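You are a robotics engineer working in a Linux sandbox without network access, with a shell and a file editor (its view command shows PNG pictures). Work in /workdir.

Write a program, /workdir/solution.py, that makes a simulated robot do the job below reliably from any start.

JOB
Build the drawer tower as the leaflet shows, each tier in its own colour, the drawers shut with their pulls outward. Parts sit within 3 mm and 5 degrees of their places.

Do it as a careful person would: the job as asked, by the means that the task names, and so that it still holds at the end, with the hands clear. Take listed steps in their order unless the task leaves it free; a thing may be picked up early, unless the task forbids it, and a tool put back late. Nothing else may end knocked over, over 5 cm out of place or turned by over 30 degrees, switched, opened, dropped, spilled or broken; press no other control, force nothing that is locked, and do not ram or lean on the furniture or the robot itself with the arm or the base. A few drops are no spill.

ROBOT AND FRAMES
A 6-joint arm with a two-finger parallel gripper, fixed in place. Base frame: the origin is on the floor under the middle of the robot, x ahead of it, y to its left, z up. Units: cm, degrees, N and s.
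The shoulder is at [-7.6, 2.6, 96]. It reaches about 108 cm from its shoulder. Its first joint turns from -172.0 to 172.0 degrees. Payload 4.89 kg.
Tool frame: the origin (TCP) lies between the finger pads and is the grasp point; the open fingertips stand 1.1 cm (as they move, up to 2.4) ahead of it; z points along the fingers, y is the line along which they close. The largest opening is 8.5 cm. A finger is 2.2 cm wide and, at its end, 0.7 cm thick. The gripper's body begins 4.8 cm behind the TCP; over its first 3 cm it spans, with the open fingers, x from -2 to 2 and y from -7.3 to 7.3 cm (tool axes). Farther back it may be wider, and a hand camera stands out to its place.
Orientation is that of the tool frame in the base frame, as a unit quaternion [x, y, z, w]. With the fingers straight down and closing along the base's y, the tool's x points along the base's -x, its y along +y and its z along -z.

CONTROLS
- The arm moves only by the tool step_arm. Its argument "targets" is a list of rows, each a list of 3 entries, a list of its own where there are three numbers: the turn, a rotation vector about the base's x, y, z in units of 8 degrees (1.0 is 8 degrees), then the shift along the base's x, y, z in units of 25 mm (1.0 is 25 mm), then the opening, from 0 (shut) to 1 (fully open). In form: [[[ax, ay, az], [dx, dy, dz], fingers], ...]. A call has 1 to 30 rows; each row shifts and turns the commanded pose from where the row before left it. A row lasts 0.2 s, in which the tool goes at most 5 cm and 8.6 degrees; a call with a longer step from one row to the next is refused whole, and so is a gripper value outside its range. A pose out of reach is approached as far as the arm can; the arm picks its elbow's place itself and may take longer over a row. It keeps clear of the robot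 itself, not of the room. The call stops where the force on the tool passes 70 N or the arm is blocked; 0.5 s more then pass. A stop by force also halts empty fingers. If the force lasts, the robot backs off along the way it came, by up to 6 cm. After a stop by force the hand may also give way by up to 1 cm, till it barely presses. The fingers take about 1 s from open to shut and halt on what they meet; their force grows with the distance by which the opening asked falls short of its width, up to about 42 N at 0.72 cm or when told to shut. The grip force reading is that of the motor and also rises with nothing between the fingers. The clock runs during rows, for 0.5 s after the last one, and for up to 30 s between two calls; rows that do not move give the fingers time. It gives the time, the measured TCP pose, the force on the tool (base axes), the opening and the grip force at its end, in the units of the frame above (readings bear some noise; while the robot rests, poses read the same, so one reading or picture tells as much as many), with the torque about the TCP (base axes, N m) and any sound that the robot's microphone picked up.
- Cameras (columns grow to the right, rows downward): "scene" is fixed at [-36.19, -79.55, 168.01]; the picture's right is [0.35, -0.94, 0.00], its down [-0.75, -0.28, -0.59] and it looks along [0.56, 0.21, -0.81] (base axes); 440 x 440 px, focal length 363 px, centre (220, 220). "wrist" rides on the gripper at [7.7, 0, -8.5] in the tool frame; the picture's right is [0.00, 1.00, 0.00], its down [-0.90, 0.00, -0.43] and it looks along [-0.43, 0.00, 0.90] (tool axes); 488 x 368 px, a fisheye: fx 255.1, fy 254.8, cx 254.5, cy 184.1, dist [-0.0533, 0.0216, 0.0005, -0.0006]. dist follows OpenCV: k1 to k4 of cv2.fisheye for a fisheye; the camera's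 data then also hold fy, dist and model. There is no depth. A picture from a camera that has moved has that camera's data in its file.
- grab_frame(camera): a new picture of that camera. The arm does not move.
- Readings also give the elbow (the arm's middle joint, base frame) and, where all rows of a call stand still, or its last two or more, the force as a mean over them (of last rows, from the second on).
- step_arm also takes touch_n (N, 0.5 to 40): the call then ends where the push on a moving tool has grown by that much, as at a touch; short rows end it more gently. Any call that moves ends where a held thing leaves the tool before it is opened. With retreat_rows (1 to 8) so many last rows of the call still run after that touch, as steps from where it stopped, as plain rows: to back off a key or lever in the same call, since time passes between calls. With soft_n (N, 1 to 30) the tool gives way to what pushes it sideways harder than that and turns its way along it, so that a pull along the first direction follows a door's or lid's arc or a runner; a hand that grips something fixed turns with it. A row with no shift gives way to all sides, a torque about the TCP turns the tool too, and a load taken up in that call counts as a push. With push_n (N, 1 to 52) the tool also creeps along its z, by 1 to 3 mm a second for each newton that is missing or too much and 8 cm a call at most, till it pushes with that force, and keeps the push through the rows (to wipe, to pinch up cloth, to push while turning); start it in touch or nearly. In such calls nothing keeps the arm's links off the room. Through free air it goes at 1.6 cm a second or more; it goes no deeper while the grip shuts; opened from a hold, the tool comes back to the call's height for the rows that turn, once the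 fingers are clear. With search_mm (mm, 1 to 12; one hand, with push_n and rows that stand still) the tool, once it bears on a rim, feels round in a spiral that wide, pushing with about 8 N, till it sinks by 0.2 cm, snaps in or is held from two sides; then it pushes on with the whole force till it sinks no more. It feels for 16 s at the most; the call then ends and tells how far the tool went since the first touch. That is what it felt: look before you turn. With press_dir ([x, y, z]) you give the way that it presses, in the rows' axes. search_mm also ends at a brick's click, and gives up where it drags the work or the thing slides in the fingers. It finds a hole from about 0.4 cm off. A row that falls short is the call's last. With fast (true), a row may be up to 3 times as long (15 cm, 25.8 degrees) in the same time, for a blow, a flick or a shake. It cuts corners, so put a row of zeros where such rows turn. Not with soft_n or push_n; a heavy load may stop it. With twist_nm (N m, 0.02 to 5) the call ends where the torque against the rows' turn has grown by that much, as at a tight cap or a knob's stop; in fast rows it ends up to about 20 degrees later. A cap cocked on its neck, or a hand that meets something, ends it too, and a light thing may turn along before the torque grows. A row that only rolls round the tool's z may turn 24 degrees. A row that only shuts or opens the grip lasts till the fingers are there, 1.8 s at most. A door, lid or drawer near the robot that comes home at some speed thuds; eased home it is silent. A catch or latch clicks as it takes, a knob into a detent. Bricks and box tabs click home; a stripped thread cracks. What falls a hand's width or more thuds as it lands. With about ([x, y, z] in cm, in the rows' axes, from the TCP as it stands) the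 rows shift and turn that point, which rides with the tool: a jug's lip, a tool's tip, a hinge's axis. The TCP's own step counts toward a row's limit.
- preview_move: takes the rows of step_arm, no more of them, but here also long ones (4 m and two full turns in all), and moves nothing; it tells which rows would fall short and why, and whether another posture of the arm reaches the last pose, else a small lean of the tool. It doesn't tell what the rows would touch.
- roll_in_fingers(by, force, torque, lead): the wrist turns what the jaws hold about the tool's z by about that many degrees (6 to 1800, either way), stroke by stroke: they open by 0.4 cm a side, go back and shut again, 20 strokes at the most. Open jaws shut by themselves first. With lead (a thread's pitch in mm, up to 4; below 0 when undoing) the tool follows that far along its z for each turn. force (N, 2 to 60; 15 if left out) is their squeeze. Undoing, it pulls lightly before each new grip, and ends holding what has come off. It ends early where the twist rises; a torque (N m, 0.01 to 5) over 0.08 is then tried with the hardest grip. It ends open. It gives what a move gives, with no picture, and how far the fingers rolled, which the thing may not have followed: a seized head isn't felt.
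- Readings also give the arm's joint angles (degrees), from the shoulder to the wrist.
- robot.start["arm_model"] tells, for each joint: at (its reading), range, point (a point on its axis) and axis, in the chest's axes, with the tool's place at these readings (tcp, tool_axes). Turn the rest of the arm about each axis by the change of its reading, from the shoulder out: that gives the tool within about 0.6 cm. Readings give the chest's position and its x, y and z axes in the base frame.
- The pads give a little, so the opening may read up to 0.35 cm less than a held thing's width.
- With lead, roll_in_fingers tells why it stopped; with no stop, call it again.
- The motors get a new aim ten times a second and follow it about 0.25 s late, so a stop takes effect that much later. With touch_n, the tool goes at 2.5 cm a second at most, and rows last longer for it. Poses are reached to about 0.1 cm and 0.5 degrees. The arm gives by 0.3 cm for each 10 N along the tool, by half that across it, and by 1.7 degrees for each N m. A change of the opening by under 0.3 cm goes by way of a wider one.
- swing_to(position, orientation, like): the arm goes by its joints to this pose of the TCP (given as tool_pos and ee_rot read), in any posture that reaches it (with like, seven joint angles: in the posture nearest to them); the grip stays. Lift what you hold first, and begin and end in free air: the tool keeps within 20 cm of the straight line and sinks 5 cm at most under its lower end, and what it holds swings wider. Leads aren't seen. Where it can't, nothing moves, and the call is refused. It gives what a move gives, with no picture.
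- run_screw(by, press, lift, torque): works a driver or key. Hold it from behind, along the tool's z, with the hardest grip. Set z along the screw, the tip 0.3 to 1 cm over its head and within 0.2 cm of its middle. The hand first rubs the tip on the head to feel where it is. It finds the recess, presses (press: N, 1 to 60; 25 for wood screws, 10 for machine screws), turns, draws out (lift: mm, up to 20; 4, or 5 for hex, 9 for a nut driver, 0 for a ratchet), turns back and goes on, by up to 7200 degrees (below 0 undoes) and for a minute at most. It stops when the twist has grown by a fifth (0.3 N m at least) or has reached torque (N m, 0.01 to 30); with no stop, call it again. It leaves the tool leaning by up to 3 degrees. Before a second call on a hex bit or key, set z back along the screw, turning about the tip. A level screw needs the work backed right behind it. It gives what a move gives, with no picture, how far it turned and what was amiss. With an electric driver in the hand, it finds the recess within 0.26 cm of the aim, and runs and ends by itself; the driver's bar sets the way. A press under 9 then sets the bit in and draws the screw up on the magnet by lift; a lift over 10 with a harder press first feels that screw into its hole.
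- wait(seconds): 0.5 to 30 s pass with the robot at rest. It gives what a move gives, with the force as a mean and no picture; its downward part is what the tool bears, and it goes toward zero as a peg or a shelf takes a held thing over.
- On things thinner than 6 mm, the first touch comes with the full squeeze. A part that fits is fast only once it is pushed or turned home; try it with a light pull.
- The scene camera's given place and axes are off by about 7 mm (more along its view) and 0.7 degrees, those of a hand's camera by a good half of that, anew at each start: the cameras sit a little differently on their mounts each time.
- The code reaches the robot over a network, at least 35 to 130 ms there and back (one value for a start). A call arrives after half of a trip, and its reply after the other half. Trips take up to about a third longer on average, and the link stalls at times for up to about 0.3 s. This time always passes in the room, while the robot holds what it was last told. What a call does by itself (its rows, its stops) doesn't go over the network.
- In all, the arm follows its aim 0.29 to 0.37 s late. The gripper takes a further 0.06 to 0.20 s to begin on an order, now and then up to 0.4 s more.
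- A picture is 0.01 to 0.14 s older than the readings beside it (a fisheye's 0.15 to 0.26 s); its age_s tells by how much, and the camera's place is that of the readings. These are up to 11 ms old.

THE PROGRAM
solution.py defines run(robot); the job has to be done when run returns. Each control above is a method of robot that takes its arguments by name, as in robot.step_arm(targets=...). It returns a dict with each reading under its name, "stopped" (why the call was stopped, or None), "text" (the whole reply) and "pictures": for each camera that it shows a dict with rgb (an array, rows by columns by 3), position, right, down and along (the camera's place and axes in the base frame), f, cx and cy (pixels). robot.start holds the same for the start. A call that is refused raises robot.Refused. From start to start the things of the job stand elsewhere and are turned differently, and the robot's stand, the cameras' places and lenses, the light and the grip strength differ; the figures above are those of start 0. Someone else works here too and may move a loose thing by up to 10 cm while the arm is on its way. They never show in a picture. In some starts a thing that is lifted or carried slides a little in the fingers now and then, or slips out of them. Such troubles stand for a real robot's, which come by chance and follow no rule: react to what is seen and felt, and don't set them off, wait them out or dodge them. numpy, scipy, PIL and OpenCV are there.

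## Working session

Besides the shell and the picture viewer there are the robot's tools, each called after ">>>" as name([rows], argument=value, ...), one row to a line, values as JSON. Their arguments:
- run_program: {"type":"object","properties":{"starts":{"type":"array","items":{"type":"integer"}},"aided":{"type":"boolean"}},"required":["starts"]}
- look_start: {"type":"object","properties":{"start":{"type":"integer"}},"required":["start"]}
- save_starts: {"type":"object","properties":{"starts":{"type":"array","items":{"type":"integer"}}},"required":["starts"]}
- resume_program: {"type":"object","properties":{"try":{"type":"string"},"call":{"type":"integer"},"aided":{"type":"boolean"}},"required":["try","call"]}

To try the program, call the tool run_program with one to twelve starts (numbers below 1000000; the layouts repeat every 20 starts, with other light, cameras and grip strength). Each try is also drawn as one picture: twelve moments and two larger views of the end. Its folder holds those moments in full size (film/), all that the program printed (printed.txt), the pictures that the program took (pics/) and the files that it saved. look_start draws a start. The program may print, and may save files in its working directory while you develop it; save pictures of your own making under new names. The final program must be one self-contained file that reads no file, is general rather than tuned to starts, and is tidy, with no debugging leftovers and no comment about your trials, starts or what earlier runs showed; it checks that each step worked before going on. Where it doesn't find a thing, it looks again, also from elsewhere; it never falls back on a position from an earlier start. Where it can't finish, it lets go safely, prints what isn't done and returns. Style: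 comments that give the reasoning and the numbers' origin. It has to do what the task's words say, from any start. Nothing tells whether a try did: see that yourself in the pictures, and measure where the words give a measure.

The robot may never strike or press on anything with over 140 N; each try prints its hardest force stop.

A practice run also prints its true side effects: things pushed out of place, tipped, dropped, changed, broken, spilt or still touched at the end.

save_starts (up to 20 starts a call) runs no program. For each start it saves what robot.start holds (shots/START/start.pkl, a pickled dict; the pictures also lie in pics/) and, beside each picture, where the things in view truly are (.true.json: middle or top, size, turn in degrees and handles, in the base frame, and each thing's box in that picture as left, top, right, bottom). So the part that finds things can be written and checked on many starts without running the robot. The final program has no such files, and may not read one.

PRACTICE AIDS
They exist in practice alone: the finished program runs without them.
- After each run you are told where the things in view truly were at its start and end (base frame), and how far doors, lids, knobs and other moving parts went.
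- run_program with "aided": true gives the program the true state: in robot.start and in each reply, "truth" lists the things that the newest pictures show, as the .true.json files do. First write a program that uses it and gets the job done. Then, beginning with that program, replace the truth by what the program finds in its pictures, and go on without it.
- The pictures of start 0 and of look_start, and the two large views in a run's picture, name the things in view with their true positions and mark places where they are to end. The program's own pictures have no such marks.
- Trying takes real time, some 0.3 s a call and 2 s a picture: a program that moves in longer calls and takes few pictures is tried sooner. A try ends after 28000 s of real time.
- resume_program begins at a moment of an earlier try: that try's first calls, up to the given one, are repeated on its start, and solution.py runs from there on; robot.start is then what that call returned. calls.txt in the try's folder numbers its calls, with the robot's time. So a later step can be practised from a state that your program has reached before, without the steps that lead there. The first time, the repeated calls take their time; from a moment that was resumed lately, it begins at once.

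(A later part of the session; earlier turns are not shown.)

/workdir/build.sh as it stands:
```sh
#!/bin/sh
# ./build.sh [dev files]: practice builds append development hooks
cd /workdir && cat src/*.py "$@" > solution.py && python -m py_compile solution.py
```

>>> run_program(starts=[1178,1179,1180,1181,1182,1183,1184,1185,1186,1187,1188,1190])

```text
start 1178: the program ran to its end; ended at 3847 s after 1519 calls; force stops 0; side effects: white side on the floor; picture: runs/065_start1178/film.png
truly, at the start (base frame, cm): tower base middle [32.8, -59.6, 77.8], turned 146.0 degrees; side panel middle [26.0, -97.3, 78.6], turned 133.0 degrees; side panel middle [23.6, -94.6, 78.6], turned 133.0 degrees; wide drawer middle [60.2, -55.2, 77.6], turned -63.0 degrees; divider middle [11.5, -81.6, 77.3], turned 133.0 degrees; divider middle [9.4, -79.4, 77.3], turned 133.0 degrees; deck middle [58.7, -32.9, 78.2], turned -48.0 degrees; side panel middle [21.1, -92.0, 78.6], turned 133.0 degrees; side panel middle [18.7, -89.4, 78.6], turned 133.0 degrees; small drawer middle [47.6, -76.1, 77.1], turned -41.0 degrees; small drawer middle [32.6, -87.0, 77.6], turned 71.0 degrees; deck middle [70.2, -45.7, 78.2], turned -48.0 degrees; side panel middle [16.2, -86.7, 78.6], turned 133.0 degrees; side panel middle [13.8, -84.1, 78.6], turned 133.0 degrees; small drawer middle [22.3, -74.7, 77.6], turned 133.0 degrees; small drawer middle [16.5, -68.4, 77.6], turned 133.0 degrees
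truly, at the end (base frame, cm): tower base middle [35.5, -55.6, 77.8], turned -152.0 degrees; side panel middle [29.7, -58.7, 78.3], turned -152.0 degrees; side panel middle [41.3, -52.5, 78.3], turned -152.0 degrees; wide drawer middle [35.1, -55.0, 78.1], turned -152.0 degrees; deck middle [35.6, -55.6, 83.3], turned -152.0 degrees; side panel middle [29.7, -18.8, 0.4], turned -103.0 degrees; side panel middle [41.3, -52.6, 83.7], turned -151.0 degrees; small drawer middle [47.6, -76.1, 77.1], turned -41.0 degrees; small drawer middle [34.2, -89.2, 77.6], turned 70.0 degrees; deck middle [70.2, -45.7, 78.2], turned -48.0 degrees; side panel middle [17.8, -88.6, 78.6], turned 132.0 degrees; side panel middle [15.4, -85.9, 78.6], turned 132.0 degrees; small drawer middle [24.1, -76.6, 77.6], turned 132.0 degrees; small drawer middle [18.4, -70.2, 77.6], turned 132.0 degrees; tower lid middle [49.0, -41.5, 76.7], turned -48.0 degrees; pen cup middle [2.9, -90.6, 78.1], turned 53.0 degrees
Trouble: practice drop.
Trouble: a part slipped out of the fingers.
Trouble: the white side does not stand as it was last seen.
Trouble: the white side does not stand as it was last seen.
Trouble: the white side cannot be reached.
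Trouble: the white side does not stand as it was last seen.
Trouble: the white side does not stand as it was last seen.
Trouble: no white side was found.
Trouble: the white side cannot be reached.
Trouble: the white side does not stand as it was last seen.
Trouble: no white side was found.
Trouble: the fingers did not close on the white side.
Trouble: the white side does not stand as it was last seen.
Trouble: no white side was found.
Trouble: no white side was found.
Trouble: no white side was found.
Trouble: no white side was found.
Trouble: no white side was found.
Trouble: the white side does not stand as it was last seen.
Trouble: the white side does not stand as it was last seen.
Trouble: no white side was found.
Trouble: no white side was found.
Trouble: no white side was found.
Trouble: the white side does not stand as it was last seen.
Trouble: the white side cannot be reached.
Trouble: the fingers did not close on the white side.
Trouble: the white side cannot be reached.
Trouble: no white side was found.
Trouble: no white side was found.
Trouble: the white side cannot be reached.
Trouble: no white side was found.
Trouble: the white side cannot be reached.
Trouble: no white side was found.
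Trouble: the white side cannot be reached.
Trouble: no white side was found.
Trouble: the white side does not stand as it was last seen.
Trouble: no white side was found.
Trouble: no white side was found.
Trouble: the white side does not stand as it was last seen.
Stopped: 7 tries in a row failed. Not done: white side, blue deck, blue side, blue side, blue top, white small drawer, white small drawer, blue small drawer, blue small drawer, pink cup.

start 1179: the program ran to its end; ended at 1530 s after 917 calls; force stops 0; side effects: none; picture: runs/065_start1179/film.png
truly, at the start (base frame, cm): tower base middle [42.3, -57.1, 77.8], turned -41.0 degrees; side panel middle [22.3, -87.7, 78.6], turned 139.0 degrees; side panel middle [19.6, -85.4, 78.6], turned 139.0 degrees; wide drawer middle [56.5, -42.6, 77.6], turned -45.0 degrees; divider middle [6.2, -73.6, 77.3], turned 139.0 degrees; divider middle [3.9, -71.7, 77.3], turned 139.0 degrees; deck middle [53.7, -21.1, 78.2], turned -45.0 degrees; side panel middle [16.8, -83.0, 78.6], turned 139.0 degrees; side panel middle [14.1, -80.6, 78.6], turned 139.0 degrees; small drawer middle [29.2, -77.0, 77.6], turned 139.0 degrees; small drawer middle [22.7, -71.3, 77.6], turned 139.0 degrees; deck middle [65.8, -33.3, 78.2], turned -45.0 degrees; side panel middle [11.4, -78.3, 78.6], turned 139.0 degrees; side panel middle [8.7, -75.9, 78.6], turned 139.0 degrees; small drawer middle [16.2, -65.6, 77.6], turned 139.0 degrees; small drawer middle [9.8, -60.0, 77.6], turned 139.0 degrees
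truly, at the end (base frame, cm): tower base middle [39.1, -58.9, 77.8], turned -149.0 degrees; side panel middle [44.8, -55.5, 78.3], turned -149.0 degrees; side panel middle [33.5, -62.2, 78.3], turned -149.0 degrees; wide drawer middle [38.7, -58.3, 78.1], turned -149.0 degrees; deck middle [39.2, -58.9, 83.3], turned -149.0 degrees; side panel middle [33.5, -62.3, 83.7], turned -149.0 degrees; side panel middle [44.8, -55.6, 83.7], turned -149.0 degrees; small drawer middle [36.1, -59.9, 83.5], turned -149.0 degrees; small drawer middle [41.4, -56.7, 83.5], turned -150.0 degrees; deck middle [39.1, -58.9, 88.7], turned -149.0 degrees; side panel middle [33.5, -62.2, 89.1], turned -149.0 degrees; side panel middle [44.8, -55.5, 89.1], turned -149.0 degrees; small drawer middle [36.0, -59.9, 88.9], turned -149.0 degrees; small drawer middle [41.5, -56.7, 88.9], turned -149.0 degrees; tower lid middle [39.2, -58.9, 92.6], turned -149.0 degrees; pen cup middle [37.5, -62.4, 95.3], turned -150.0 degrees
Trouble: the pink base does not stand as it was last seen.
Trouble: practice drop.
Trouble: the arm stopped in row 1: the held thing left the tool; the commanded pose is now the measured one.
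Trouble: the pink side does not stand as it was last seen.
Trouble: a part slipped out of the fingers.
Trouble: practice drop.
The tower is built and its drawers are shut.

start 1180: the program ran to its end; ended at 1295 s after 753 calls; force stops 0; side effects: none; picture: runs/065_start1180/film.png
truly, at the start (base frame, cm): tower base middle [34.6, -65.7, 77.8], turned -137.0 degrees; side panel middle [18.9, -98.1, 78.6], turned 135.0 degrees; side panel middle [16.3, -95.5, 78.6], turned 135.0 degrees; wide drawer middle [51.7, -53.7, 77.6], turned -50.0 degrees; divider middle [3.7, -82.9, 77.3], turned 135.0 degrees; divider middle [1.6, -80.8, 77.3], turned 135.0 degrees; deck middle [50.6, -32.1, 78.2], turned -50.0 degrees; side panel middle [13.8, -93.0, 78.6], turned 135.0 degrees; side panel middle [11.2, -90.4, 78.6], turned 135.0 degrees; small drawer middle [31.0, -100.3, 77.1], turned -110.0 degrees; small drawer middle [25.8, -86.0, 77.6], turned 142.0 degrees; deck middle [61.8, -45.2, 78.2], turned -50.0 degrees; side panel middle [8.7, -87.9, 78.6], turned 135.0 degrees; side panel middle [6.1, -85.3, 78.6], turned 135.0 degrees; small drawer middle [25.3, -54.1, 77.1], turned -97.0 degrees; small drawer middle [10.7, -70.1, 77.6], turned 162.0 degrees
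truly, at the end (base frame, cm): tower base middle [36.9, -63.4, 77.8], turned -154.0 degrees; side panel middle [31.0, -66.4, 78.3], turned -154.0 degrees; side panel middle [42.7, -60.6, 78.3], turned -154.0 degrees; wide drawer middle [36.5, -62.7, 78.1], turned -154.0 degrees; deck middle [36.8, -63.6, 83.3], turned -154.0 degrees; side panel middle [30.9, -66.4, 83.7], turned -154.0 degrees; side panel middle [42.7, -60.7, 83.7], turned -154.0 degrees; small drawer middle [33.6, -64.3, 83.5], turned -154.0 degrees; small drawer middle [39.2, -61.3, 83.5], turned -154.0 degrees; deck middle [36.7, -63.5, 88.7], turned -154.0 degrees; side panel middle [42.6, -60.6, 89.1], turned -154.0 degrees; small drawer middle [39.1, -61.4, 88.9], turned -154.0 degrees; small drawer middle [33.5, -64.1, 88.9], turned -154.0 degrees; tower lid middle [36.7, -63.4, 92.6], turned -154.0 degrees; pen cup middle [34.6, -66.8, 95.3], turned 116.0 degrees; deck tray middle [51.1, -43.0, 75.6], turned -50.0 degrees
Trouble: practice drop.
The tower is built and its drawers are shut.

start 1181: the program ran to its end; ended at 531 s after 191 calls; force stops 0; side effects: none; picture: runs/065_start1181/film.png
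truly, at the start (base frame, cm): tower base middle [40.0, -70.0, 77.8], turned -88.0 degrees; side panel middle [20.0, -96.5, 78.6], turned 138.0 degrees; side panel middle [17.3, -94.1, 78.6], turned 138.0 degrees; wide drawer middle [55.2, -49.5, 77.6], turned 37.0 degrees; divider middle [4.2, -82.1, 77.3], turned 138.0 degrees; divider middle [1.9, -80.1, 77.3], turned 138.0 degrees; deck middle [54.9, -29.6, 78.2], turned -48.0 degrees; side panel middle [14.7, -91.6, 78.6], turned 138.0 degrees; side panel middle [12.0, -89.2, 78.6], turned 138.0 degrees; small drawer middle [22.4, -81.6, 77.6], turned -149.0 degrees; small drawer middle [23.6, -58.8, 77.1], turned 51.0 degrees; deck middle [66.3, -42.5, 78.2], turned -48.0 degrees; side panel middle [9.3, -86.8, 78.6], turned 138.0 degrees; side panel middle [6.7, -84.4, 78.6], turned 138.0 degrees; small drawer middle [32.3, -49.9, 77.1], turned 119.0 degrees; small drawer middle [8.0, -68.5, 77.6], turned 138.0 degrees
truly, at the end (base frame, cm): tower base middle [40.3, -66.7, 77.8], turned -152.0 degrees; side panel middle [31.3, -94.4, 76.1], turned 138.0 degrees; side panel middle [46.0, -63.6, 78.3], turned -152.0 degrees; wide drawer middle [55.2, -49.5, 77.6], turned 37.0 degrees; divider middle [4.2, -82.1, 77.3], turned 138.0 degrees; divider middle [1.9, -80.1, 77.3], turned 138.0 degrees; deck middle [54.9, -29.6, 78.2], turned -48.0 degrees; side panel middle [14.7, -91.6, 78.6], turned 138.0 degrees; side panel middle [12.0, -89.2, 78.6], turned 138.0 degrees; small drawer middle [22.4, -81.6, 77.6], turned -149.0 degrees; small drawer middle [23.6, -58.8, 77.1], turned 51.0 degrees; deck middle [66.3, -42.5, 78.2], turned -48.0 degrees; side panel middle [9.3, -86.8, 78.6], turned 138.0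 degrees; side panel middle [6.7, -84.4, 78.6], turned 138.0 degrees; small drawer middle [32.3, -49.9, 77.1], turned 119.0 degrees; small drawer middle [8.0, -68.5, 77.6], turned 138.0 degrees
Trouble: practice drop.
Trouble: the pink side cannot be reached.
Trouble: the pink side cannot be reached.
Trouble: the pink side cannot be reached.
Trouble: the pink side cannot be reached.
Trouble: the pink side cannot be reached.
Trouble: the pink side cannot be reached.
Stopped: 7 tries in a row failed. Not done: pink side, pink wide drawer, yellow divider, yellow divider, white deck, white side, white side, blue deck, blue side, blue side, blue top, white small drawer, white small drawer, blue small drawer, blue small drawer, pink cup.

start 1182: the program ran to its end; ended at 1140 s after 591 calls; force stops 0; side effects: none; picture: runs/065_start1182/film.png
truly, at the start (base frame, cm): tower base middle [56.4, -68.7, 77.8], turned 1.0 degrees; side panel middle [36.5, -94.5, 78.6], turned 135.0 degrees; side panel middle [34.0, -92.0, 78.6], turned 135.0 degrees; wide drawer middle [67.7, -53.0, 77.6], turned -47.0 degrees; divider middle [21.4, -79.4, 77.3], turned 135.0 degrees; divider middle [19.3, -77.3, 77.3], turned 135.0 degrees; deck middle [65.7, -31.4, 78.2], turned -47.0 degrees; side panel middle [31.4, -89.5, 78.6], turned 135.0 degrees; side panel middle [28.9, -86.9, 78.6], turned 135.0 degrees; small drawer middle [44.1, -84.3, 77.6], turned 135.0 degrees; small drawer middle [38.1, -78.2, 77.6], turned 135.0 degrees; deck middle [77.4, -44.1, 78.2], turned -47.0 degrees; side panel middle [26.4, -84.4, 78.6], turned 135.0 degrees; side panel middle [23.8, -81.8, 78.6], turned 135.0 degrees; small drawer middle [27.4, -68.4, 77.6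], turned -67.0 degrees; small drawer middle [42.5, -55.3, 77.1], turned -7.0 degrees
truly, at the end (base frame, cm): tower base middle [56.4, -61.5, 77.8], turned -140.0 degrees; side panel middle [51.3, -65.8, 78.3], turned -140.0 degrees; side panel middle [61.4, -57.4, 78.3], turned -140.0 degrees; wide drawer middle [55.8, -60.9, 78.1], turned -140.0 degrees; deck middle [56.3, -61.6, 83.3], turned -140.0 degrees; side panel middle [51.3, -65.8, 83.7], turned -140.0 degrees; side panel middle [61.3, -57.5, 83.7], turned -140.0 degrees; small drawer middle [44.1, -84.3, 77.6], turned 135.0 degrees; small drawer middle [38.1, -78.2, 77.6], turned 135.0 degrees; deck middle [56.3, -61.7, 88.7], turned -140.0 degrees; side panel middle [48.6, -68.9, 78.0], turned -150.0 degrees; side panel middle [61.3, -57.6, 89.1], turned -141.0 degrees; small drawer middle [27.4, -68.4, 77.6], turned -67.0 degrees; small drawer middle [42.5, -55.3, 77.1], turned -7.0 degrees; tower lid middle [56.2, -40.2, 76.7], turned -47.0 degrees; pen cup middle [15.3, -86.8, 78.1], turned 94.0 degrees
Trouble: practice drop.
Trouble: no blue side was found.
Trouble: no blue side was found.
Trouble: no blue side was found.
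Trouble: no blue side was found.
Trouble: no blue side was found.
Trouble: no blue side was found.
Stopped: 7 tries in a row failed. Not done: blue side, blue top, white small drawer, white small drawer, blue small drawer, blue small drawer, pink cup.

start 1183: the program ran to its end; ended at 1483 s after 822 calls; force stops 0; side effects: none; picture: runs/065_start1183/film.png
truly, at the start (base frame, cm): tower base middle [54.1, -67.6, 77.8], turned 111.0 degrees; side panel middle [35.1, -96.1, 78.6], turned 129.0 degrees; side panel middle [32.8, -93.3, 78.6], turned 129.0 degrees; wide drawer middle [67.2, -51.2, 77.6], turned -46.0 degrees; divider middle [21.6, -79.5, 77.3], turned 129.0 degrees; divider middle [19.7, -77.1, 77.3], turned 129.0 degrees; deck middle [64.6, -29.7, 78.2], turned -46.0 degrees; side panel middle [30.6, -90.5, 78.6], turned 129.0 degrees; side panel middle [28.3, -87.7, 78.6], turned 129.0 degrees; small drawer middle [36.4, -51.8, 77.1], turned -76.0 degrees; small drawer middle [41.2, -81.4, 77.6], turned -136.0 degrees; deck middle [76.6, -42.1, 78.2], turned -46.0 degrees; side panel middle [26.0, -84.9, 78.6], turned 129.0 degrees; side panel middle [23.7, -82.1, 78.6], turned 129.0 degrees; small drawer middle [32.9, -73.3, 77.6], turned 129.0 degrees; small drawer middle [27.4, -66.6, 77.6], turned 129.0 degrees
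truly, at the end (base frame, cm): tower base middle [48.9, -58.1, 77.8], turned -113.0 degrees; side panel middle [46.4, -64.2, 78.3], turned -113.0 degrees; side panel middle [51.5, -52.1, 78.3], turned -113.0 degrees; wide drawer middle [48.2, -57.8, 78.1], turned -113.0 degrees; deck middle [48.9, -58.2, 83.3], turned -113.0 degrees; side panel middle [46.3, -64.2, 83.7], turned -113.0 degrees; side panel middle [51.5, -52.1, 83.7], turned -113.0 degrees; small drawer middle [49.3, -55.0, 83.5], turned -113.0 degrees; small drawer middle [47.0, -60.7, 83.5], turned -113.0 degrees; deck middle [48.9, -58.1, 88.7], turned -113.0 degrees; side panel middle [46.3, -64.1, 89.1], turned 67.0 degrees; side panel middle [51.5, -52.1, 89.1], turned -113.0 degrees; small drawer middle [46.9, -60.8, 88.9], turned -113.0 degrees; small drawer middle [49.3, -54.9, 88.9], turned -113.0 degrees; tower lid middle [48.9, -58.2, 92.6], turned -113.0 degrees; pen cup middle [49.6, -62.0, 95.3], turned 67.0 degrees
Trouble: practice drop.
Trouble: practice drop.
Trouble: the pink cup does not stand as it was last seen.
The tower is built and its drawers are shut.

start 1184: the program ran to its end; ended at 1499 s after 914 calls; force stops 0; side effects: none; picture: runs/065_start1184/film.png
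truly, at the start (base frame, cm): tower base middle [44.1, -29.0, 77.8], turned 174.0 degrees; side panel middle [71.6, -60.9, 78.6], turned -178.0 degrees; side panel middle [68.0, -61.0, 78.6], turned -178.0 degrees; wide drawer middle [65.4, -3.7, 77.6], turned -3.0 degrees; divider middle [50.2, -61.6, 77.3], turned -178.0 degrees; divider middle [47.2, -61.7, 77.3], turned -178.0 degrees; deck middle [49.0, 10.4, 78.2], turned -3.0 degrees; side panel middle [64.4, -61.2, 78.6], turned -178.0 degrees; side panel middle [60.8, -61.3, 78.6], turned -178.0 degrees; small drawer middle [57.7, -17.6, 77.1], turned -89.0 degrees; small drawer middle [71.6, -25.8, 77.1], turned 2.0 degrees; deck middle [66.2, 9.4, 78.2], turned -3.0 degrees; side panel middle [57.2, -61.4, 78.6], turned -178.0 degrees; side panel middle [53.6, -61.5, 78.6], turned -178.0 degrees; small drawer middle [52.1, -48.9, 77.6], turned -178.0 degrees; small drawer middle [43.5, -49.2, 77.6], turned -178.0 degrees
truly, at the end (base frame, cm): tower base middle [53.9, -30.8, 77.8], turned -123.0 degrees; side panel middle [50.4, -36.3, 78.3], turned -123.0 degrees; side panel middle [57.5, -25.3, 78.3], turned -123.0 degrees; wide drawer middle [53.3, -30.4, 78.1], turned -123.0 degrees; divider middle [51.8, -61.5, 77.6], turned -178.0 degrees; divider middle [54.9, -29.1, 78.2], turned -123.0 degrees; deck middle [49.0, 10.4, 78.2], turned -3.0 degrees; side panel middle [64.4, -61.2, 78.6], turned -178.0 degrees; side panel middle [60.8, -61.3, 78.6], turned -178.0 degrees; small drawer middle [57.7, -17.6, 77.1], turned -89.0 degrees; small drawer middle [71.6, -25.8, 77.1], turned 2.0 degrees; deck middle [66.2, 9.4, 78.2], turned -3.0 degrees; side panel middle [57.2, -61.4, 78.6], turned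 -178.0 degrees; side panel middle [54.3, -61.5, 78.6], turned -178.0 degrees; small drawer middle [52.1, -48.9, 77.6], turned -178.0 degrees; small drawer middle [43.5, -49.2, 77.6], turned -178.0 degrees
Trouble: the yellow divider does not go in.
Trouble: the yellow divider does not go in.
Trouble: no yellow divider was found.
Trouble: no yellow divider was found.
Trouble: the yellow divider cannot be reached.
Trouble: no yellow divider was found.
Trouble: the yellow divider does not stand as it was last seen.
Trouble: no yellow divider was found.
Trouble: no yellow divider was found.
Stopped: 7 tries in a row failed. Not done: yellow divider, white deck, white side, white side, blue deck, blue side, blue side, blue top, white small drawer, white small drawer, blue small drawer, blue small drawer, pink cup.

start 1185: the program ran to its end; ended at 666 s after 302 calls; force stops 0; side effects: none; picture: runs/065_start1185/film.png
truly, at the start (base frame, cm): tower base middle [35.2, -54.1, 77.8], turned -31.0 degrees; side panel middle [22.6, -91.8, 78.6], turned 128.0 degrees; side panel middle [20.4, -89.0, 78.6], turned 128.0 degrees; wide drawer middle [61.1, -47.3, 77.6], turned -45.0 degrees; divider middle [9.4, -75.0, 77.3], turned 128.0 degrees; divider middle [7.5, -72.7, 77.3], turned 128.0 degrees; deck middle [58.4, -25.8, 78.2], turned -45.0 degrees; side panel middle [18.2, -86.2, 78.6], turned 128.0 degrees; side panel middle [16.0, -83.3, 78.6], turned 128.0 degrees; small drawer middle [33.6, -80.4, 77.6], turned 41.0 degrees; small drawer middle [53.6, -63.5, 77.1], turned 43.0 degrees; deck middle [70.5, -38.0, 78.2], turned -45.0 degrees; side panel middle [13.7, -80.5, 78.6], turned 128.0 degrees; side panel middle [11.5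, -77.7, 78.6], turned 128.0 degrees; small drawer middle [20.7, -69.0, 77.6], turned 128.0 degrees; small drawer middle [15.4, -62.2, 77.6], turned 128.0 degrees
truly, at the end (base frame, cm): tower base middle [33.4, -55.2, 77.8], turned -154.0 degrees; side panel middle [26.9, -60.9, 78.0], turned -158.0 degrees; side panel middle [39.3, -52.3, 78.3], turned -154.0 degrees; wide drawer middle [61.1, -47.3, 77.6], turned -45.0 degrees; divider middle [9.4, -75.0, 77.3], turned 128.0 degrees; divider middle [7.5, -72.7, 77.3], turned 128.0 degrees; deck middle [58.4, -25.8, 78.2], turned -45.0 degrees; side panel middle [18.2, -86.1, 78.6], turned 128.0 degrees; side panel middle [16.0, -83.3, 78.6], turned 128.0 degrees; small drawer middle [33.6, -80.4, 77.6], turned 41.0 degrees; small drawer middle [53.6, -63.5, 77.1], turned 43.0 degrees; deck middle [70.5, -38.0, 78.2], turned -45.0 degrees; side panel middle [13.7, -80.5, 78.6], turned 128.0 degrees; side panel middle [11.5, -77.7, 78.6], turned 128.0 degrees; small drawer middle [20.7, -69.0, 77.6], turned 128.0 degrees; small drawer middle [15.4, -62.2, 77.6], turned 128.0 degrees
Trouble: the pink base does not stand as it was last seen.
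Trouble: practice drop.
Trouble: no pink side was found.
Trouble: no pink side was found.
Trouble: no pink side was found.
Trouble: no pink side was found.
Trouble: no pink side was found.
Trouble: no pink side was found.
Stopped: 7 tries in a row failed. Not done: pink side, pink wide drawer, yellow divider, yellow divider, white deck, white side, white side, blue deck, blue side, blue side, blue top, white small drawer, white small drawer, blue small drawer, blue small drawer, pink cup.

start 1186: the program ran to its end; ended at 1299 s after 795 calls; force stops 0; side effects: none; picture: runs/065_start1186/film.png
truly, at the start (base frame, cm): tower base middle [36.5, -56.7, 77.8], turned -63.0 degrees; side panel middle [22.4, -87.5, 78.6], turned 135.0 degrees; side panel middle [19.9, -84.9, 78.6], turned 135.0 degrees; wide drawer middle [52.8, -45.7, 77.6], turned -47.0 degrees; divider middle [7.3, -72.3, 77.3], turned 135.0 degrees; divider middle [5.1, -70.2, 77.3], turned 135.0 degrees; deck middle [50.7, -24.2, 78.2], turned -47.0 degrees; side panel middle [17.3, -82.4, 78.6], turned 135.0 degrees; side panel middle [14.8, -79.8, 78.6], turned 135.0 degrees; small drawer middle [30.0, -77.2, 77.6], turned 135.0 degrees; small drawer middle [23.9, -71.1, 77.6], turned 135.0 degrees; deck middle [62.4, -36.8, 78.2], turned -47.0 degrees; side panel middle [12.2, -77.3, 78.6], turned 135.0 degrees; side panel middle [9.7, -74.7, 78.6], turned 135.0 degrees; small drawer middle [12.2, -61.5, 77.6], turned -111.0 degrees; small drawer middle [24.1, -46.1, 77.1], turned -158.0 degrees
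truly, at the end (base frame, cm): tower base middle [39.5, -57.0, 77.8], turned -148.0 degrees; side panel middle [45.1, -53.6, 78.3], turned -148.0 degrees; side panel middle [34.0, -60.5, 78.3], turned 32.0 degrees; wide drawer middle [39.2, -56.3, 78.1], turned -148.0 degrees; deck middle [39.6, -57.1, 83.3], turned -148.0 degrees; side panel middle [33.9, -60.5, 83.7], turned -148.0 degrees; side panel middle [45.1, -53.6, 83.7], turned -148.0 degrees; small drawer middle [41.7, -54.8, 83.5], turned -148.0 degrees; small drawer middle [36.4, -58.1, 83.5], turned -148.0 degrees; deck middle [39.5, -57.0, 88.7], turned -148.0 degrees; side panel middle [33.9, -60.4, 89.1], turned -148.0 degrees; side panel middle [45.1, -53.5, 89.1], turned -148.0 degrees; small drawer middle [36.5, -58.0, 88.9], turned -148.0 degrees; small drawer middle [41.7, -54.5, 88.9], turned -148.0 degrees; tower lid middle [39.4, -56.9, 92.6], turned -148.0 degrees; pen cup middle [37.7, -60.4, 95.3], turned -148.0 degrees
Trouble: practice drop.
Trouble: the blue deck does not stand as it was last seen.
The tower is built and its drawers are shut.

start 1187: the program ran to its end; ended at 1054 s after 522 calls; force stops 0; side effects: none; picture: runs/065_start1187/film.png
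truly, at the start (base frame, cm): tower base middle [43.3, -51.1, 77.8], turned 132.0 degrees; side panel middle [26.0, -89.2, 78.6], turned 136.0 degrees; side panel middle [23.4, -86.7, 78.6], turned 136.0 degrees; wide drawer middle [64.1, -43.8, 77.6], turned -37.0 degrees; divider middle [10.5, -74.4, 77.3], turned 136.0 degrees; divider middle [8.3, -72.3, 77.3], turned 136.0 degrees; deck middle [58.2, -23.0, 78.2], turned -37.0 degrees; side panel middle [20.8, -84.2, 78.6], turned 136.0 degrees; side panel middle [18.2, -81.7, 78.6], turned 136.0 degrees; small drawer middle [50.4, -67.6, 77.1], turned 91.0 degrees; small drawer middle [31.7, -77.1, 77.6], turned 131.0 degrees; deck middle [72.0, -33.2, 78.2], turned -37.0 degrees; side panel middle [15.6, -79.3, 78.6], turned 136.0 degrees; side panel middle [12.9, -76.8, 78.6], turned 136.0 degrees; small drawer middle [20.9, -66.9, 77.6], turned 136.0 degrees; small drawer middle [14.7, -60.9, 77.6], turned 136.0 degrees
truly, at the end (base frame, cm): tower base middle [45.4, -51.2, 77.8], turned -142.0 degrees; side panel middle [40.3, -55.2, 78.3], turned -142.0 degrees; side panel middle [50.5, -47.1, 78.3], turned -142.0 degrees; wide drawer middle [44.9, -50.6, 78.1], turned -141.0 degrees; deck middle [45.4, -51.2, 83.3], turned -142.0 degrees; side panel middle [50.5, -47.2, 83.7], turned -142.0 degrees; side panel middle [53.0, -43.8, 76.7], turned -126.0 degrees; small drawer middle [50.4, -67.6, 77.1], turned 91.0 degrees; small drawer middle [31.7, -77.1, 77.6], turned 131.0 degrees; deck middle [72.0, -33.2, 78.2], turned -37.0 degrees; side panel middle [15.5, -79.2, 78.6], turned 136.0 degrees; side panel middle [12.9, -76.8, 78.6], turned 136.0 degrees; small drawer middle [20.9, -66.9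, 77.6], turned 136.0 degrees; small drawer middle [14.7, -60.9, 77.6], turned 136.0 degrees; tower lid middle [50.4, -33.4, 76.7], turned -37.0 degrees; pen cup middle [26.0, -48.5, 78.1], turned -112.0 degrees
Trouble: the pink base does not stand as it was last seen.
Trouble: practice drop.
Trouble: no white side was found.
Trouble: no white side was found.
Trouble: no white side was found.
Trouble: no white side was found.
Trouble: no white side was found.
Trouble: no white side was found.
Trouble: no white side was found.
Stopped: 7 tries in a row failed. Not done: white side, blue deck, blue side, blue side, blue top, white small drawer, white small drawer, blue small drawer, blue small drawer, pink cup.

start 1188: the program ran to its end; ended at 1508 s after 815 calls; force stops 0; side effects: none; picture: runs/065_start1188/film.png
truly, at the start (base frame, cm): tower base middle [35.8, -55.9, 77.8], turned 152.0 degrees; side panel middle [20.6, -86.6, 78.6], turned 135.0 degrees; side panel middle [18.1, -84.1, 78.6], turned 135.0 degrees; wide drawer middle [54.6, -45.0, 77.6], turned -51.0 degrees; divider middle [5.4, -71.6, 77.3], turned 135.0 degrees; divider middle [3.3, -69.4, 77.3], turned 135.0 degrees; deck middle [54.1, -23.3, 78.2], turned -51.0 degrees; side panel middle [15.5, -81.5, 78.6], turned 135.0 degrees; side panel middle [13.0, -79.0, 78.6], turned 135.0 degrees; small drawer middle [23.3, -68.5, 77.6], turned 140.0 degrees; small drawer middle [36.6, -87.0, 77.1], turned 134.0 degrees; deck middle [64.9, -36.7, 78.2], turned -51.0 degrees; side panel middle [10.4, -76.5, 78.6], turned 135.0 degrees; side panel middle [7.8, -73.9, 78.6], turned 135.0 degrees; small drawer middle [16.0, -64.2, 77.6], turned 135.0 degrees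; small drawer middle [9.8, -58.1, 77.6], turned 135.0 degrees
truly, at the end (base frame, cm): tower base middle [39.2, -53.7, 77.8], turned -148.0 degrees; side panel middle [33.6, -57.2, 78.3], turned 32.0 degrees; side panel middle [44.7, -50.2, 78.3], turned -148.0 degrees; wide drawer middle [38.7, -52.9, 78.1], turned -148.0 degrees; deck middle [39.2, -53.7, 83.3], turned -148.0 degrees; side panel middle [33.6, -57.2, 83.7], turned -148.0 degrees; side panel middle [44.8, -50.3, 83.7], turned -148.0 degrees; small drawer middle [36.1, -54.8, 83.5], turned -148.0 degrees; small drawer middle [41.3, -51.2, 83.5], turned -148.0 degrees; deck middle [39.2, -53.8, 88.7], turned -148.0 degrees; side panel middle [33.6, -57.2, 89.1], turned -148.0 degrees; side panel middle [44.8, -50.3, 89.1], turned -148.0 degrees; small drawer middle [41.5, -51.5, 88.9], turned -148.0 degrees; tower lid middle [39.2, -53.7, 92.6], turned -148.0 degrees; pen cup middle [30.3, -39.9, 78.1], turned 157.0 degrees; deck tray middle [54.3, -34.2, 75.6], turned -51.0 degrees
Trouble: practice drop.
Trouble: practice drop.
Trouble: no blue small drawer was found.
Trouble: no blue small drawer was found.
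Trouble: no blue small drawer was found.
Trouble: no blue small drawer was found.
Trouble: no blue small drawer was found.
Trouble: no blue small drawer was found.
Trouble: no blue small drawer was found.
Stopped: 7 tries in a row failed. Not done: blue small drawer, pink cup.

start 1190: the program ran to its end; ended at 2219 s after 1580 calls; force stops 0; side effects: none; picture: runs/065_start1190/film.png
truly, at the start (base frame, cm): tower base middle [64.8, -13.8, 77.8], turned 135.0 degrees; side panel middle [71.2, -51.0, 78.6], turned 173.0 degrees; side panel middle [67.6, -50.5, 78.6], turned 173.0 degrees; wide drawer middle [66.4, 9.6, 77.6], turned 3.0 degrees; divider middle [49.9, -48.4, 77.3], turned 173.0 degrees; divider middle [47.0, -48.0, 77.3], turned 173.0 degrees; deck middle [48.5, 21.7, 78.2], turned 3.0 degrees; side panel middle [64.0, -50.1, 78.6], turned 173.0 degrees; side panel middle [60.5, -49.7, 78.6], turned 173.0 degrees; small drawer middle [70.8, -38.2, 77.6], turned 173.0 degrees; small drawer middle [62.3, -37.1, 77.6], turned 173.0 degrees; deck middle [65.7, 22.7, 78.2], turned 3.0 degrees; side panel middle [56.9, -49.2, 78.6], turned 173.0 degrees; side panel middle [53.3, -48.8, 78.6], turned 173.0 degrees; small drawer middle [46.4, -16.6, 77.1], turned -41.0 degrees; small drawer middle [45.2, -35.1, 77.6], turned 173.0 degrees
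truly, at the end (base frame, cm): tower base middle [66.3, -12.3, 77.8], turned -101.0 degrees; side panel middle [67.9, -4.3, 78.2], turned 79.0 degrees; side panel middle [65.0, -18.7, 78.3], turned 79.0 degrees; wide drawer middle [65.4, -11.9, 78.1], turned -101.0 degrees; divider middle [42.1, -47.7, 76.7], turned 173.0 degrees; divider middle [66.5, -10.2, 78.2], turned 79.0 degrees; deck middle [48.5, 21.7, 78.2], turned 3.0 degrees; side panel middle [64.0, -50.1, 78.6], turned 173.0 degrees; side panel middle [60.5, -49.6, 78.6], turned 173.0 degrees; small drawer middle [70.8, -38.2, 77.6], turned 173.0 degrees; small drawer middle [62.3, -37.1, 77.6], turned 173.0 degrees; deck middle [65.7, 22.7, 78.2], turned 3.0 degrees; side panel middle [56.9, -49.2, 78.6], turned 173.0 degrees; side panel middle [53.3, -48.8, 78.6], turned 173.0 degrees; small drawer middle [46.4, -16.6, 77.1], turned -41.0 degrees; small drawer middle [45.2, -35.1, 77.6], turned 173.0 degrees
Trouble: practice drop.
Trouble: practice drop.
Trouble: the yellow divider does not go in.
Trouble: the yellow divider does not go in.
Trouble: the yellow divider does not go in.
Trouble: the yellow divider does not go in.
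Trouble: the pink base is not seen where it was built.
Trouble: the pink base is not seen where it was built.
Stopped: 7 tries in a row failed. Not done: yellow divider, yellow divider, white deck, white side, white side, blue deck, blue side, blue side, blue top, white small drawer, white small drawer, blue small drawer, blue small drawer, pink cup.
```

```bash
cd /workdir && ./build.sh dev/hook.py; awk '/^STEP 3/,/TROUBLE no yellow/' runs/065_start1184/log.txt | grep -vE "eased|refit|guess" | cut -c1-125 | awk 'NR<=52 || /TROUBLE|plan|place/' | head -70
```

```text
STEP 3 ('wide drawer', 'pink') 199.4 call 95
plan pink wide drawer 0.0 [-20.28  29.34 106.22 135.57  90.   -16.87] [-47.42  21.37 118.72 140.09  90.    75.45]
  gripped 0.27 31.6 [ 0.05  0.03 -0.06] [-0.08  0.06  0.05 -0.12 -0.11 -0.25]
  taken 28 pink wide drawer 0.77 [ 0.01  0.01  0.06  0.17 -0.02 -0.05]
  lifted 0.27 [-0.13  0.09 -0.86] 215.2
  held 29 pink wide drawer 0.77 0.8 0.85  [-0.05  0.02 -0.   -0.33  0.11 -0.01]
  held 30 pink wide drawer 0.77 0.81 0.86  [ 0.03  0.   -0.02 -0.43 -0.01 -0.23]
  track 30 pink base 0.84 [ 0.06 -0.02  0.01]
  seat [ 0.03 -0.03  0.07 -0.13  0.1   0.2 ] 0.27
  track 31 pink base 0.87 [-0.01  0.04  0.16]
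  check 31 pink wide drawer 0.95 [ 0.06 -0.02  0.04  0.   -0.    0.29] 
STEP 4 ('divider', 'yellow') 256.3 call 135
plan yellow divider 0.0 [-64.35  46.97  74.72 121.69  90.    25.77] [-44.33  26.36 111.16 137.52  90.   -11.93]
  gripped 0.28 31.1 [-1.47 -0.15  0.09] [-0.01 -0.04  0.    0.16  0.   -0.17]
  lifted 0.28 [-0.33 -0.13  0.17] 272.1
  edgewise 33 yellow divider 3 2.5 [ 0.9  -0.15  0.41] MOVED [-0.01 -0.32  0.16]
  edgewise 34 yellow divider 3 1.5 [ 0.82 -0.05 -0.54] MOVED [-0.02 -0.04 -0.05]
  track 34 pink base 0.81 [-0.06  0.01 -0.18]
  track 34 pink wide drawer 0.92 [ 0.   -0.03  0.04]
  seat [-0.07  0.08  4.05  0.18 -0.02  0.21] 0.28
  seat [ 0.03  0.07  4.04  0.18 -0.02  0.21] 0.28
  seat [ 0.04  0.05  4.05  0.18 -0.02 -0.15] 0.28
  edgewise 35 yellow divider 3 1.4 [ 0.8 -0.1  0. ] MOVED [-0.04  0.02 -0.03]
  seat [ 0.01  0.03  4.05  0.14 -0.06 -0.13] 0.28
  edgewise 36 yellow divider 3 1.7 [-0.03  0.3  -0.27] MOVED [-0.01  0.01 -0.04]
  seat [ 0.04  0.04  4.    0.16 -0.02 -0.25] 0.28
  edgewise 37 yellow divider 3 1.6 [0.   0.6  0.14] MOVED [-0.03 -0.01  0.01]
  seat [-0.    0.08  3.69 -0.14 -0.01 -0.09] 0.28
  seat [ 0.01  0.02  3.71 -0.14 -0.01 -0.09] 0.28
  edgewise 38 yellow divider 3 1.6 [-0.03  0.35  0.  ] MOVED [-0.03 -0.01 -0.01]
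  seat [ 0.02  0.08  3.94 -0.   -0.01 -0.11] 0.28
  seat [ 0.01  0.02  3.93  0.11  0.02 -0.22] 0.28
  edgewise 39 yellow divider 3 1.9 [-0.05  0.35  0.  ] MOVED [-0.02 -0.01 -0.  ]
  seat [-0.02 -0.04  3.95 -0.   -0.01 -0.1 ] 0.28
  edgewise 40 yellow divider 3 2.1 [-0.03  0.35  0.  ] MOVED [-0.02 -0.01  0.01]
  edgewise 41 yellow divider 3 1.5 [-0.03  0.35 -0.54] MOVED [-0.02 -0.01 -0.02]
  track 41 pink base 0.84 [-0.   -0.    0.04]
  track 41 pink wide drawer 0.91 [-0.02  0.03 -0.32]
  seat [0.05 0.01 3.99 0.04 0.08 0.05] 0.28
  edgewise 42 yellow divider 3 1.6 [-0.03  0.35  0.  ] MOVED [-0.03 -0.01  0.02]
  seat [0.05 0.01 3.94 0.11 0.02 0.2 ] 0.28
  edgewise 43 yellow divider 3 1.6 [-0.03  0.25 -0.27] MOVED [-0.03 -0.01 -0.02]
  seat [ 0.03  0.05  4.06 -0.13  0.12  0.16] 0.28
  seat [-0.   -0.04  4.07 -0.13  0.12  0.16] 0.28
  edgewise 44 yellow divider 3 1.6 [-0.03  0.35 -0.54] MOVED [-0.06 -0.02 -0.03]
  seat [-0.06  0.01  3.96  0.15  0.1   0.05] 0.28
  edgewise 45 yellow divider 3 1.8 [ 0.    0.35 -0.54] MOVED [-0.03 -0.01  0.02]
  seat [ 0.04 -0.    3.97  0.15  0.11  0.06] 0.28
  edgewise 46 yellow divider 3 1.3 [ 0.62 -0.2  -0.68] MOVED [-0.02 -0.01  0.03]
  edgewise 47 yellow divider 3 2.1 [0.  0.3 0. ] MOVED [-0.04  0.05 -0.02]
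  edgewise 48 yellow divider 3 1.6 [0.  0.3 0. ] MOVED [-0.02 -0.01 -0.01]
  track 48 pink base 0.88 [-0.02  0.01 -0.01]
TROUBLE the yellow divider does not go in call 337 493.4
TROUBLE the yellow divider does not go in call 519 755.2
plan yellow divider 2.0 [-67.02  46.68  75.28 121.96  90.    21.75] [-43.89  28.38 107.66 136.04  90.   -11.2 ]
TROUBLE no yellow divider was found call 718 1058.0
```

```bash
cd /workdir && grep -E "lean|trued" runs/065*/log.txt | cut -c15-130; ls -l --time-style=+%H:%M runs/065*/log.txt runs/064*/log.txt | awk '{printf "%s %s; ", $6, substr($7,6,13)}'
```

```text
1179/log.txt:  lean 184 [ 0.    0.23 16.2   0.   -0.   -0.08]
1179/log.txt:  trued 0.25 [0.3 0.9 0. ] [ 0.03  0.02  0.01 -0.22 -0.06 -0.16]
1179/log.txt:  lean 186 [-0.06 -0.01 16.2   0.    0.   -0.54]
1180/log.txt:  lean 141 [ 0.1   0.02 16.2  -0.   -0.    0.11]
1180/log.txt:  trued 0.27 [-0.9 -0.1  1.1] [-0.    0.03  0.    0.11  0.03  0.12]
1180/log.txt:  lean 143 [ 0.08 -0.09 16.2  -0.   -0.    0.03]
1183/log.txt:  lean 158 [-0.01  0.13 16.2  -0.    0.   -0.72]
1183/log.txt:  trued 0.28 [ 0.   1.2 -0.3] [ 0.   -0.02  0.01  0.16 -0.03  0.  ]
1183/log.txt:  lean 160 [ 0.05 -0.   16.2  -0.    0.   -0.1 ]
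1186/log.txt:  lean 144 [ 0.02  0.27 16.2  -0.    0.   -0.09]
1186/log.txt:  trued 0.27 [ 0.2 -0.1  2.2] [-0.03  0.01  0.02 -0.06  0.22 -0.01]
1186/log.txt:  lean 146 [ 0.01 -0.1  16.2  -0.    0.    0.1 ]
13:17 064_start1166; 13:17 064_start1167; 13:15 064_start1168; 13:18 064_start1169; 13:16 064_start1170; 13:19 064_start1171; 13:17 064_start1172; 13:16 064_start1173; 13:16 064_start1174; 13:18 064_start1175; 13:20 064_start1176; 13:22 064_start1177; 15:08 065_start1178; 14:18 065_start1179; 14:15 065_start1180; 13:57 065_start1181; 14:10 065_start1182; 14:20 065_start1183; 14:17 065_start1184; 14:00 065_start1185; 14:14 065_start1186; 14:09 065_start1187; 14:18 065_start1188; 14:32 065_start1190; 
```

```bash
cd /workdir && wc -l src/*.py && cat src/90_run.py
```

```text
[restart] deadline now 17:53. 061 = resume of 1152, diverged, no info
[12:15] a run now takes ~24 min whatever the batch size. 062: 1152 again ok (knock not repeated)
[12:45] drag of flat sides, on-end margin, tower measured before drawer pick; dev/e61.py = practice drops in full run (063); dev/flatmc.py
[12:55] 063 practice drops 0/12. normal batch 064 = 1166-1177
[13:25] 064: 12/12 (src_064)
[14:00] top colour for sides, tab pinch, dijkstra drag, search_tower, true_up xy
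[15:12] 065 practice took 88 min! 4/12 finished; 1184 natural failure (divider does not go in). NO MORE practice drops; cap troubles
     4 src/05_log.py
   128 src/10_geometry.py
   183 src/20_shapes.py
   105 src/30_robot_model.py
   398 src/40_vision.py
   280 src/50_finding.py
   108 src/55_paths.py
   112 src/60_arm.py
   103 src/65_grips.py
   310 src/70_surveyor.py
   189 src/75_planner.py
   611 src/80_builder.py
    12 src/90_run.py
  2543 total
def run(robot):
    builder = Builder(robot)
    try:
        builder.build()
        print("The tower is built and its drawers are shut.")
    except Exception as trouble:    # whatever has gone wrong, the hand must still let go safely
        undone = [f"{colour} {kind}" for kind, colour, _ in STEPS[len(builder.built):]]
        print(f"Stopped: {trouble}. Not done: {', '.join(undone) or 'the last check of drawers and top'}.")
    try:
        builder.withdraw()
    except (Trouble, robot.Refused) as trouble:
        print(f"The hand could not be taken away: {trouble}.")
```

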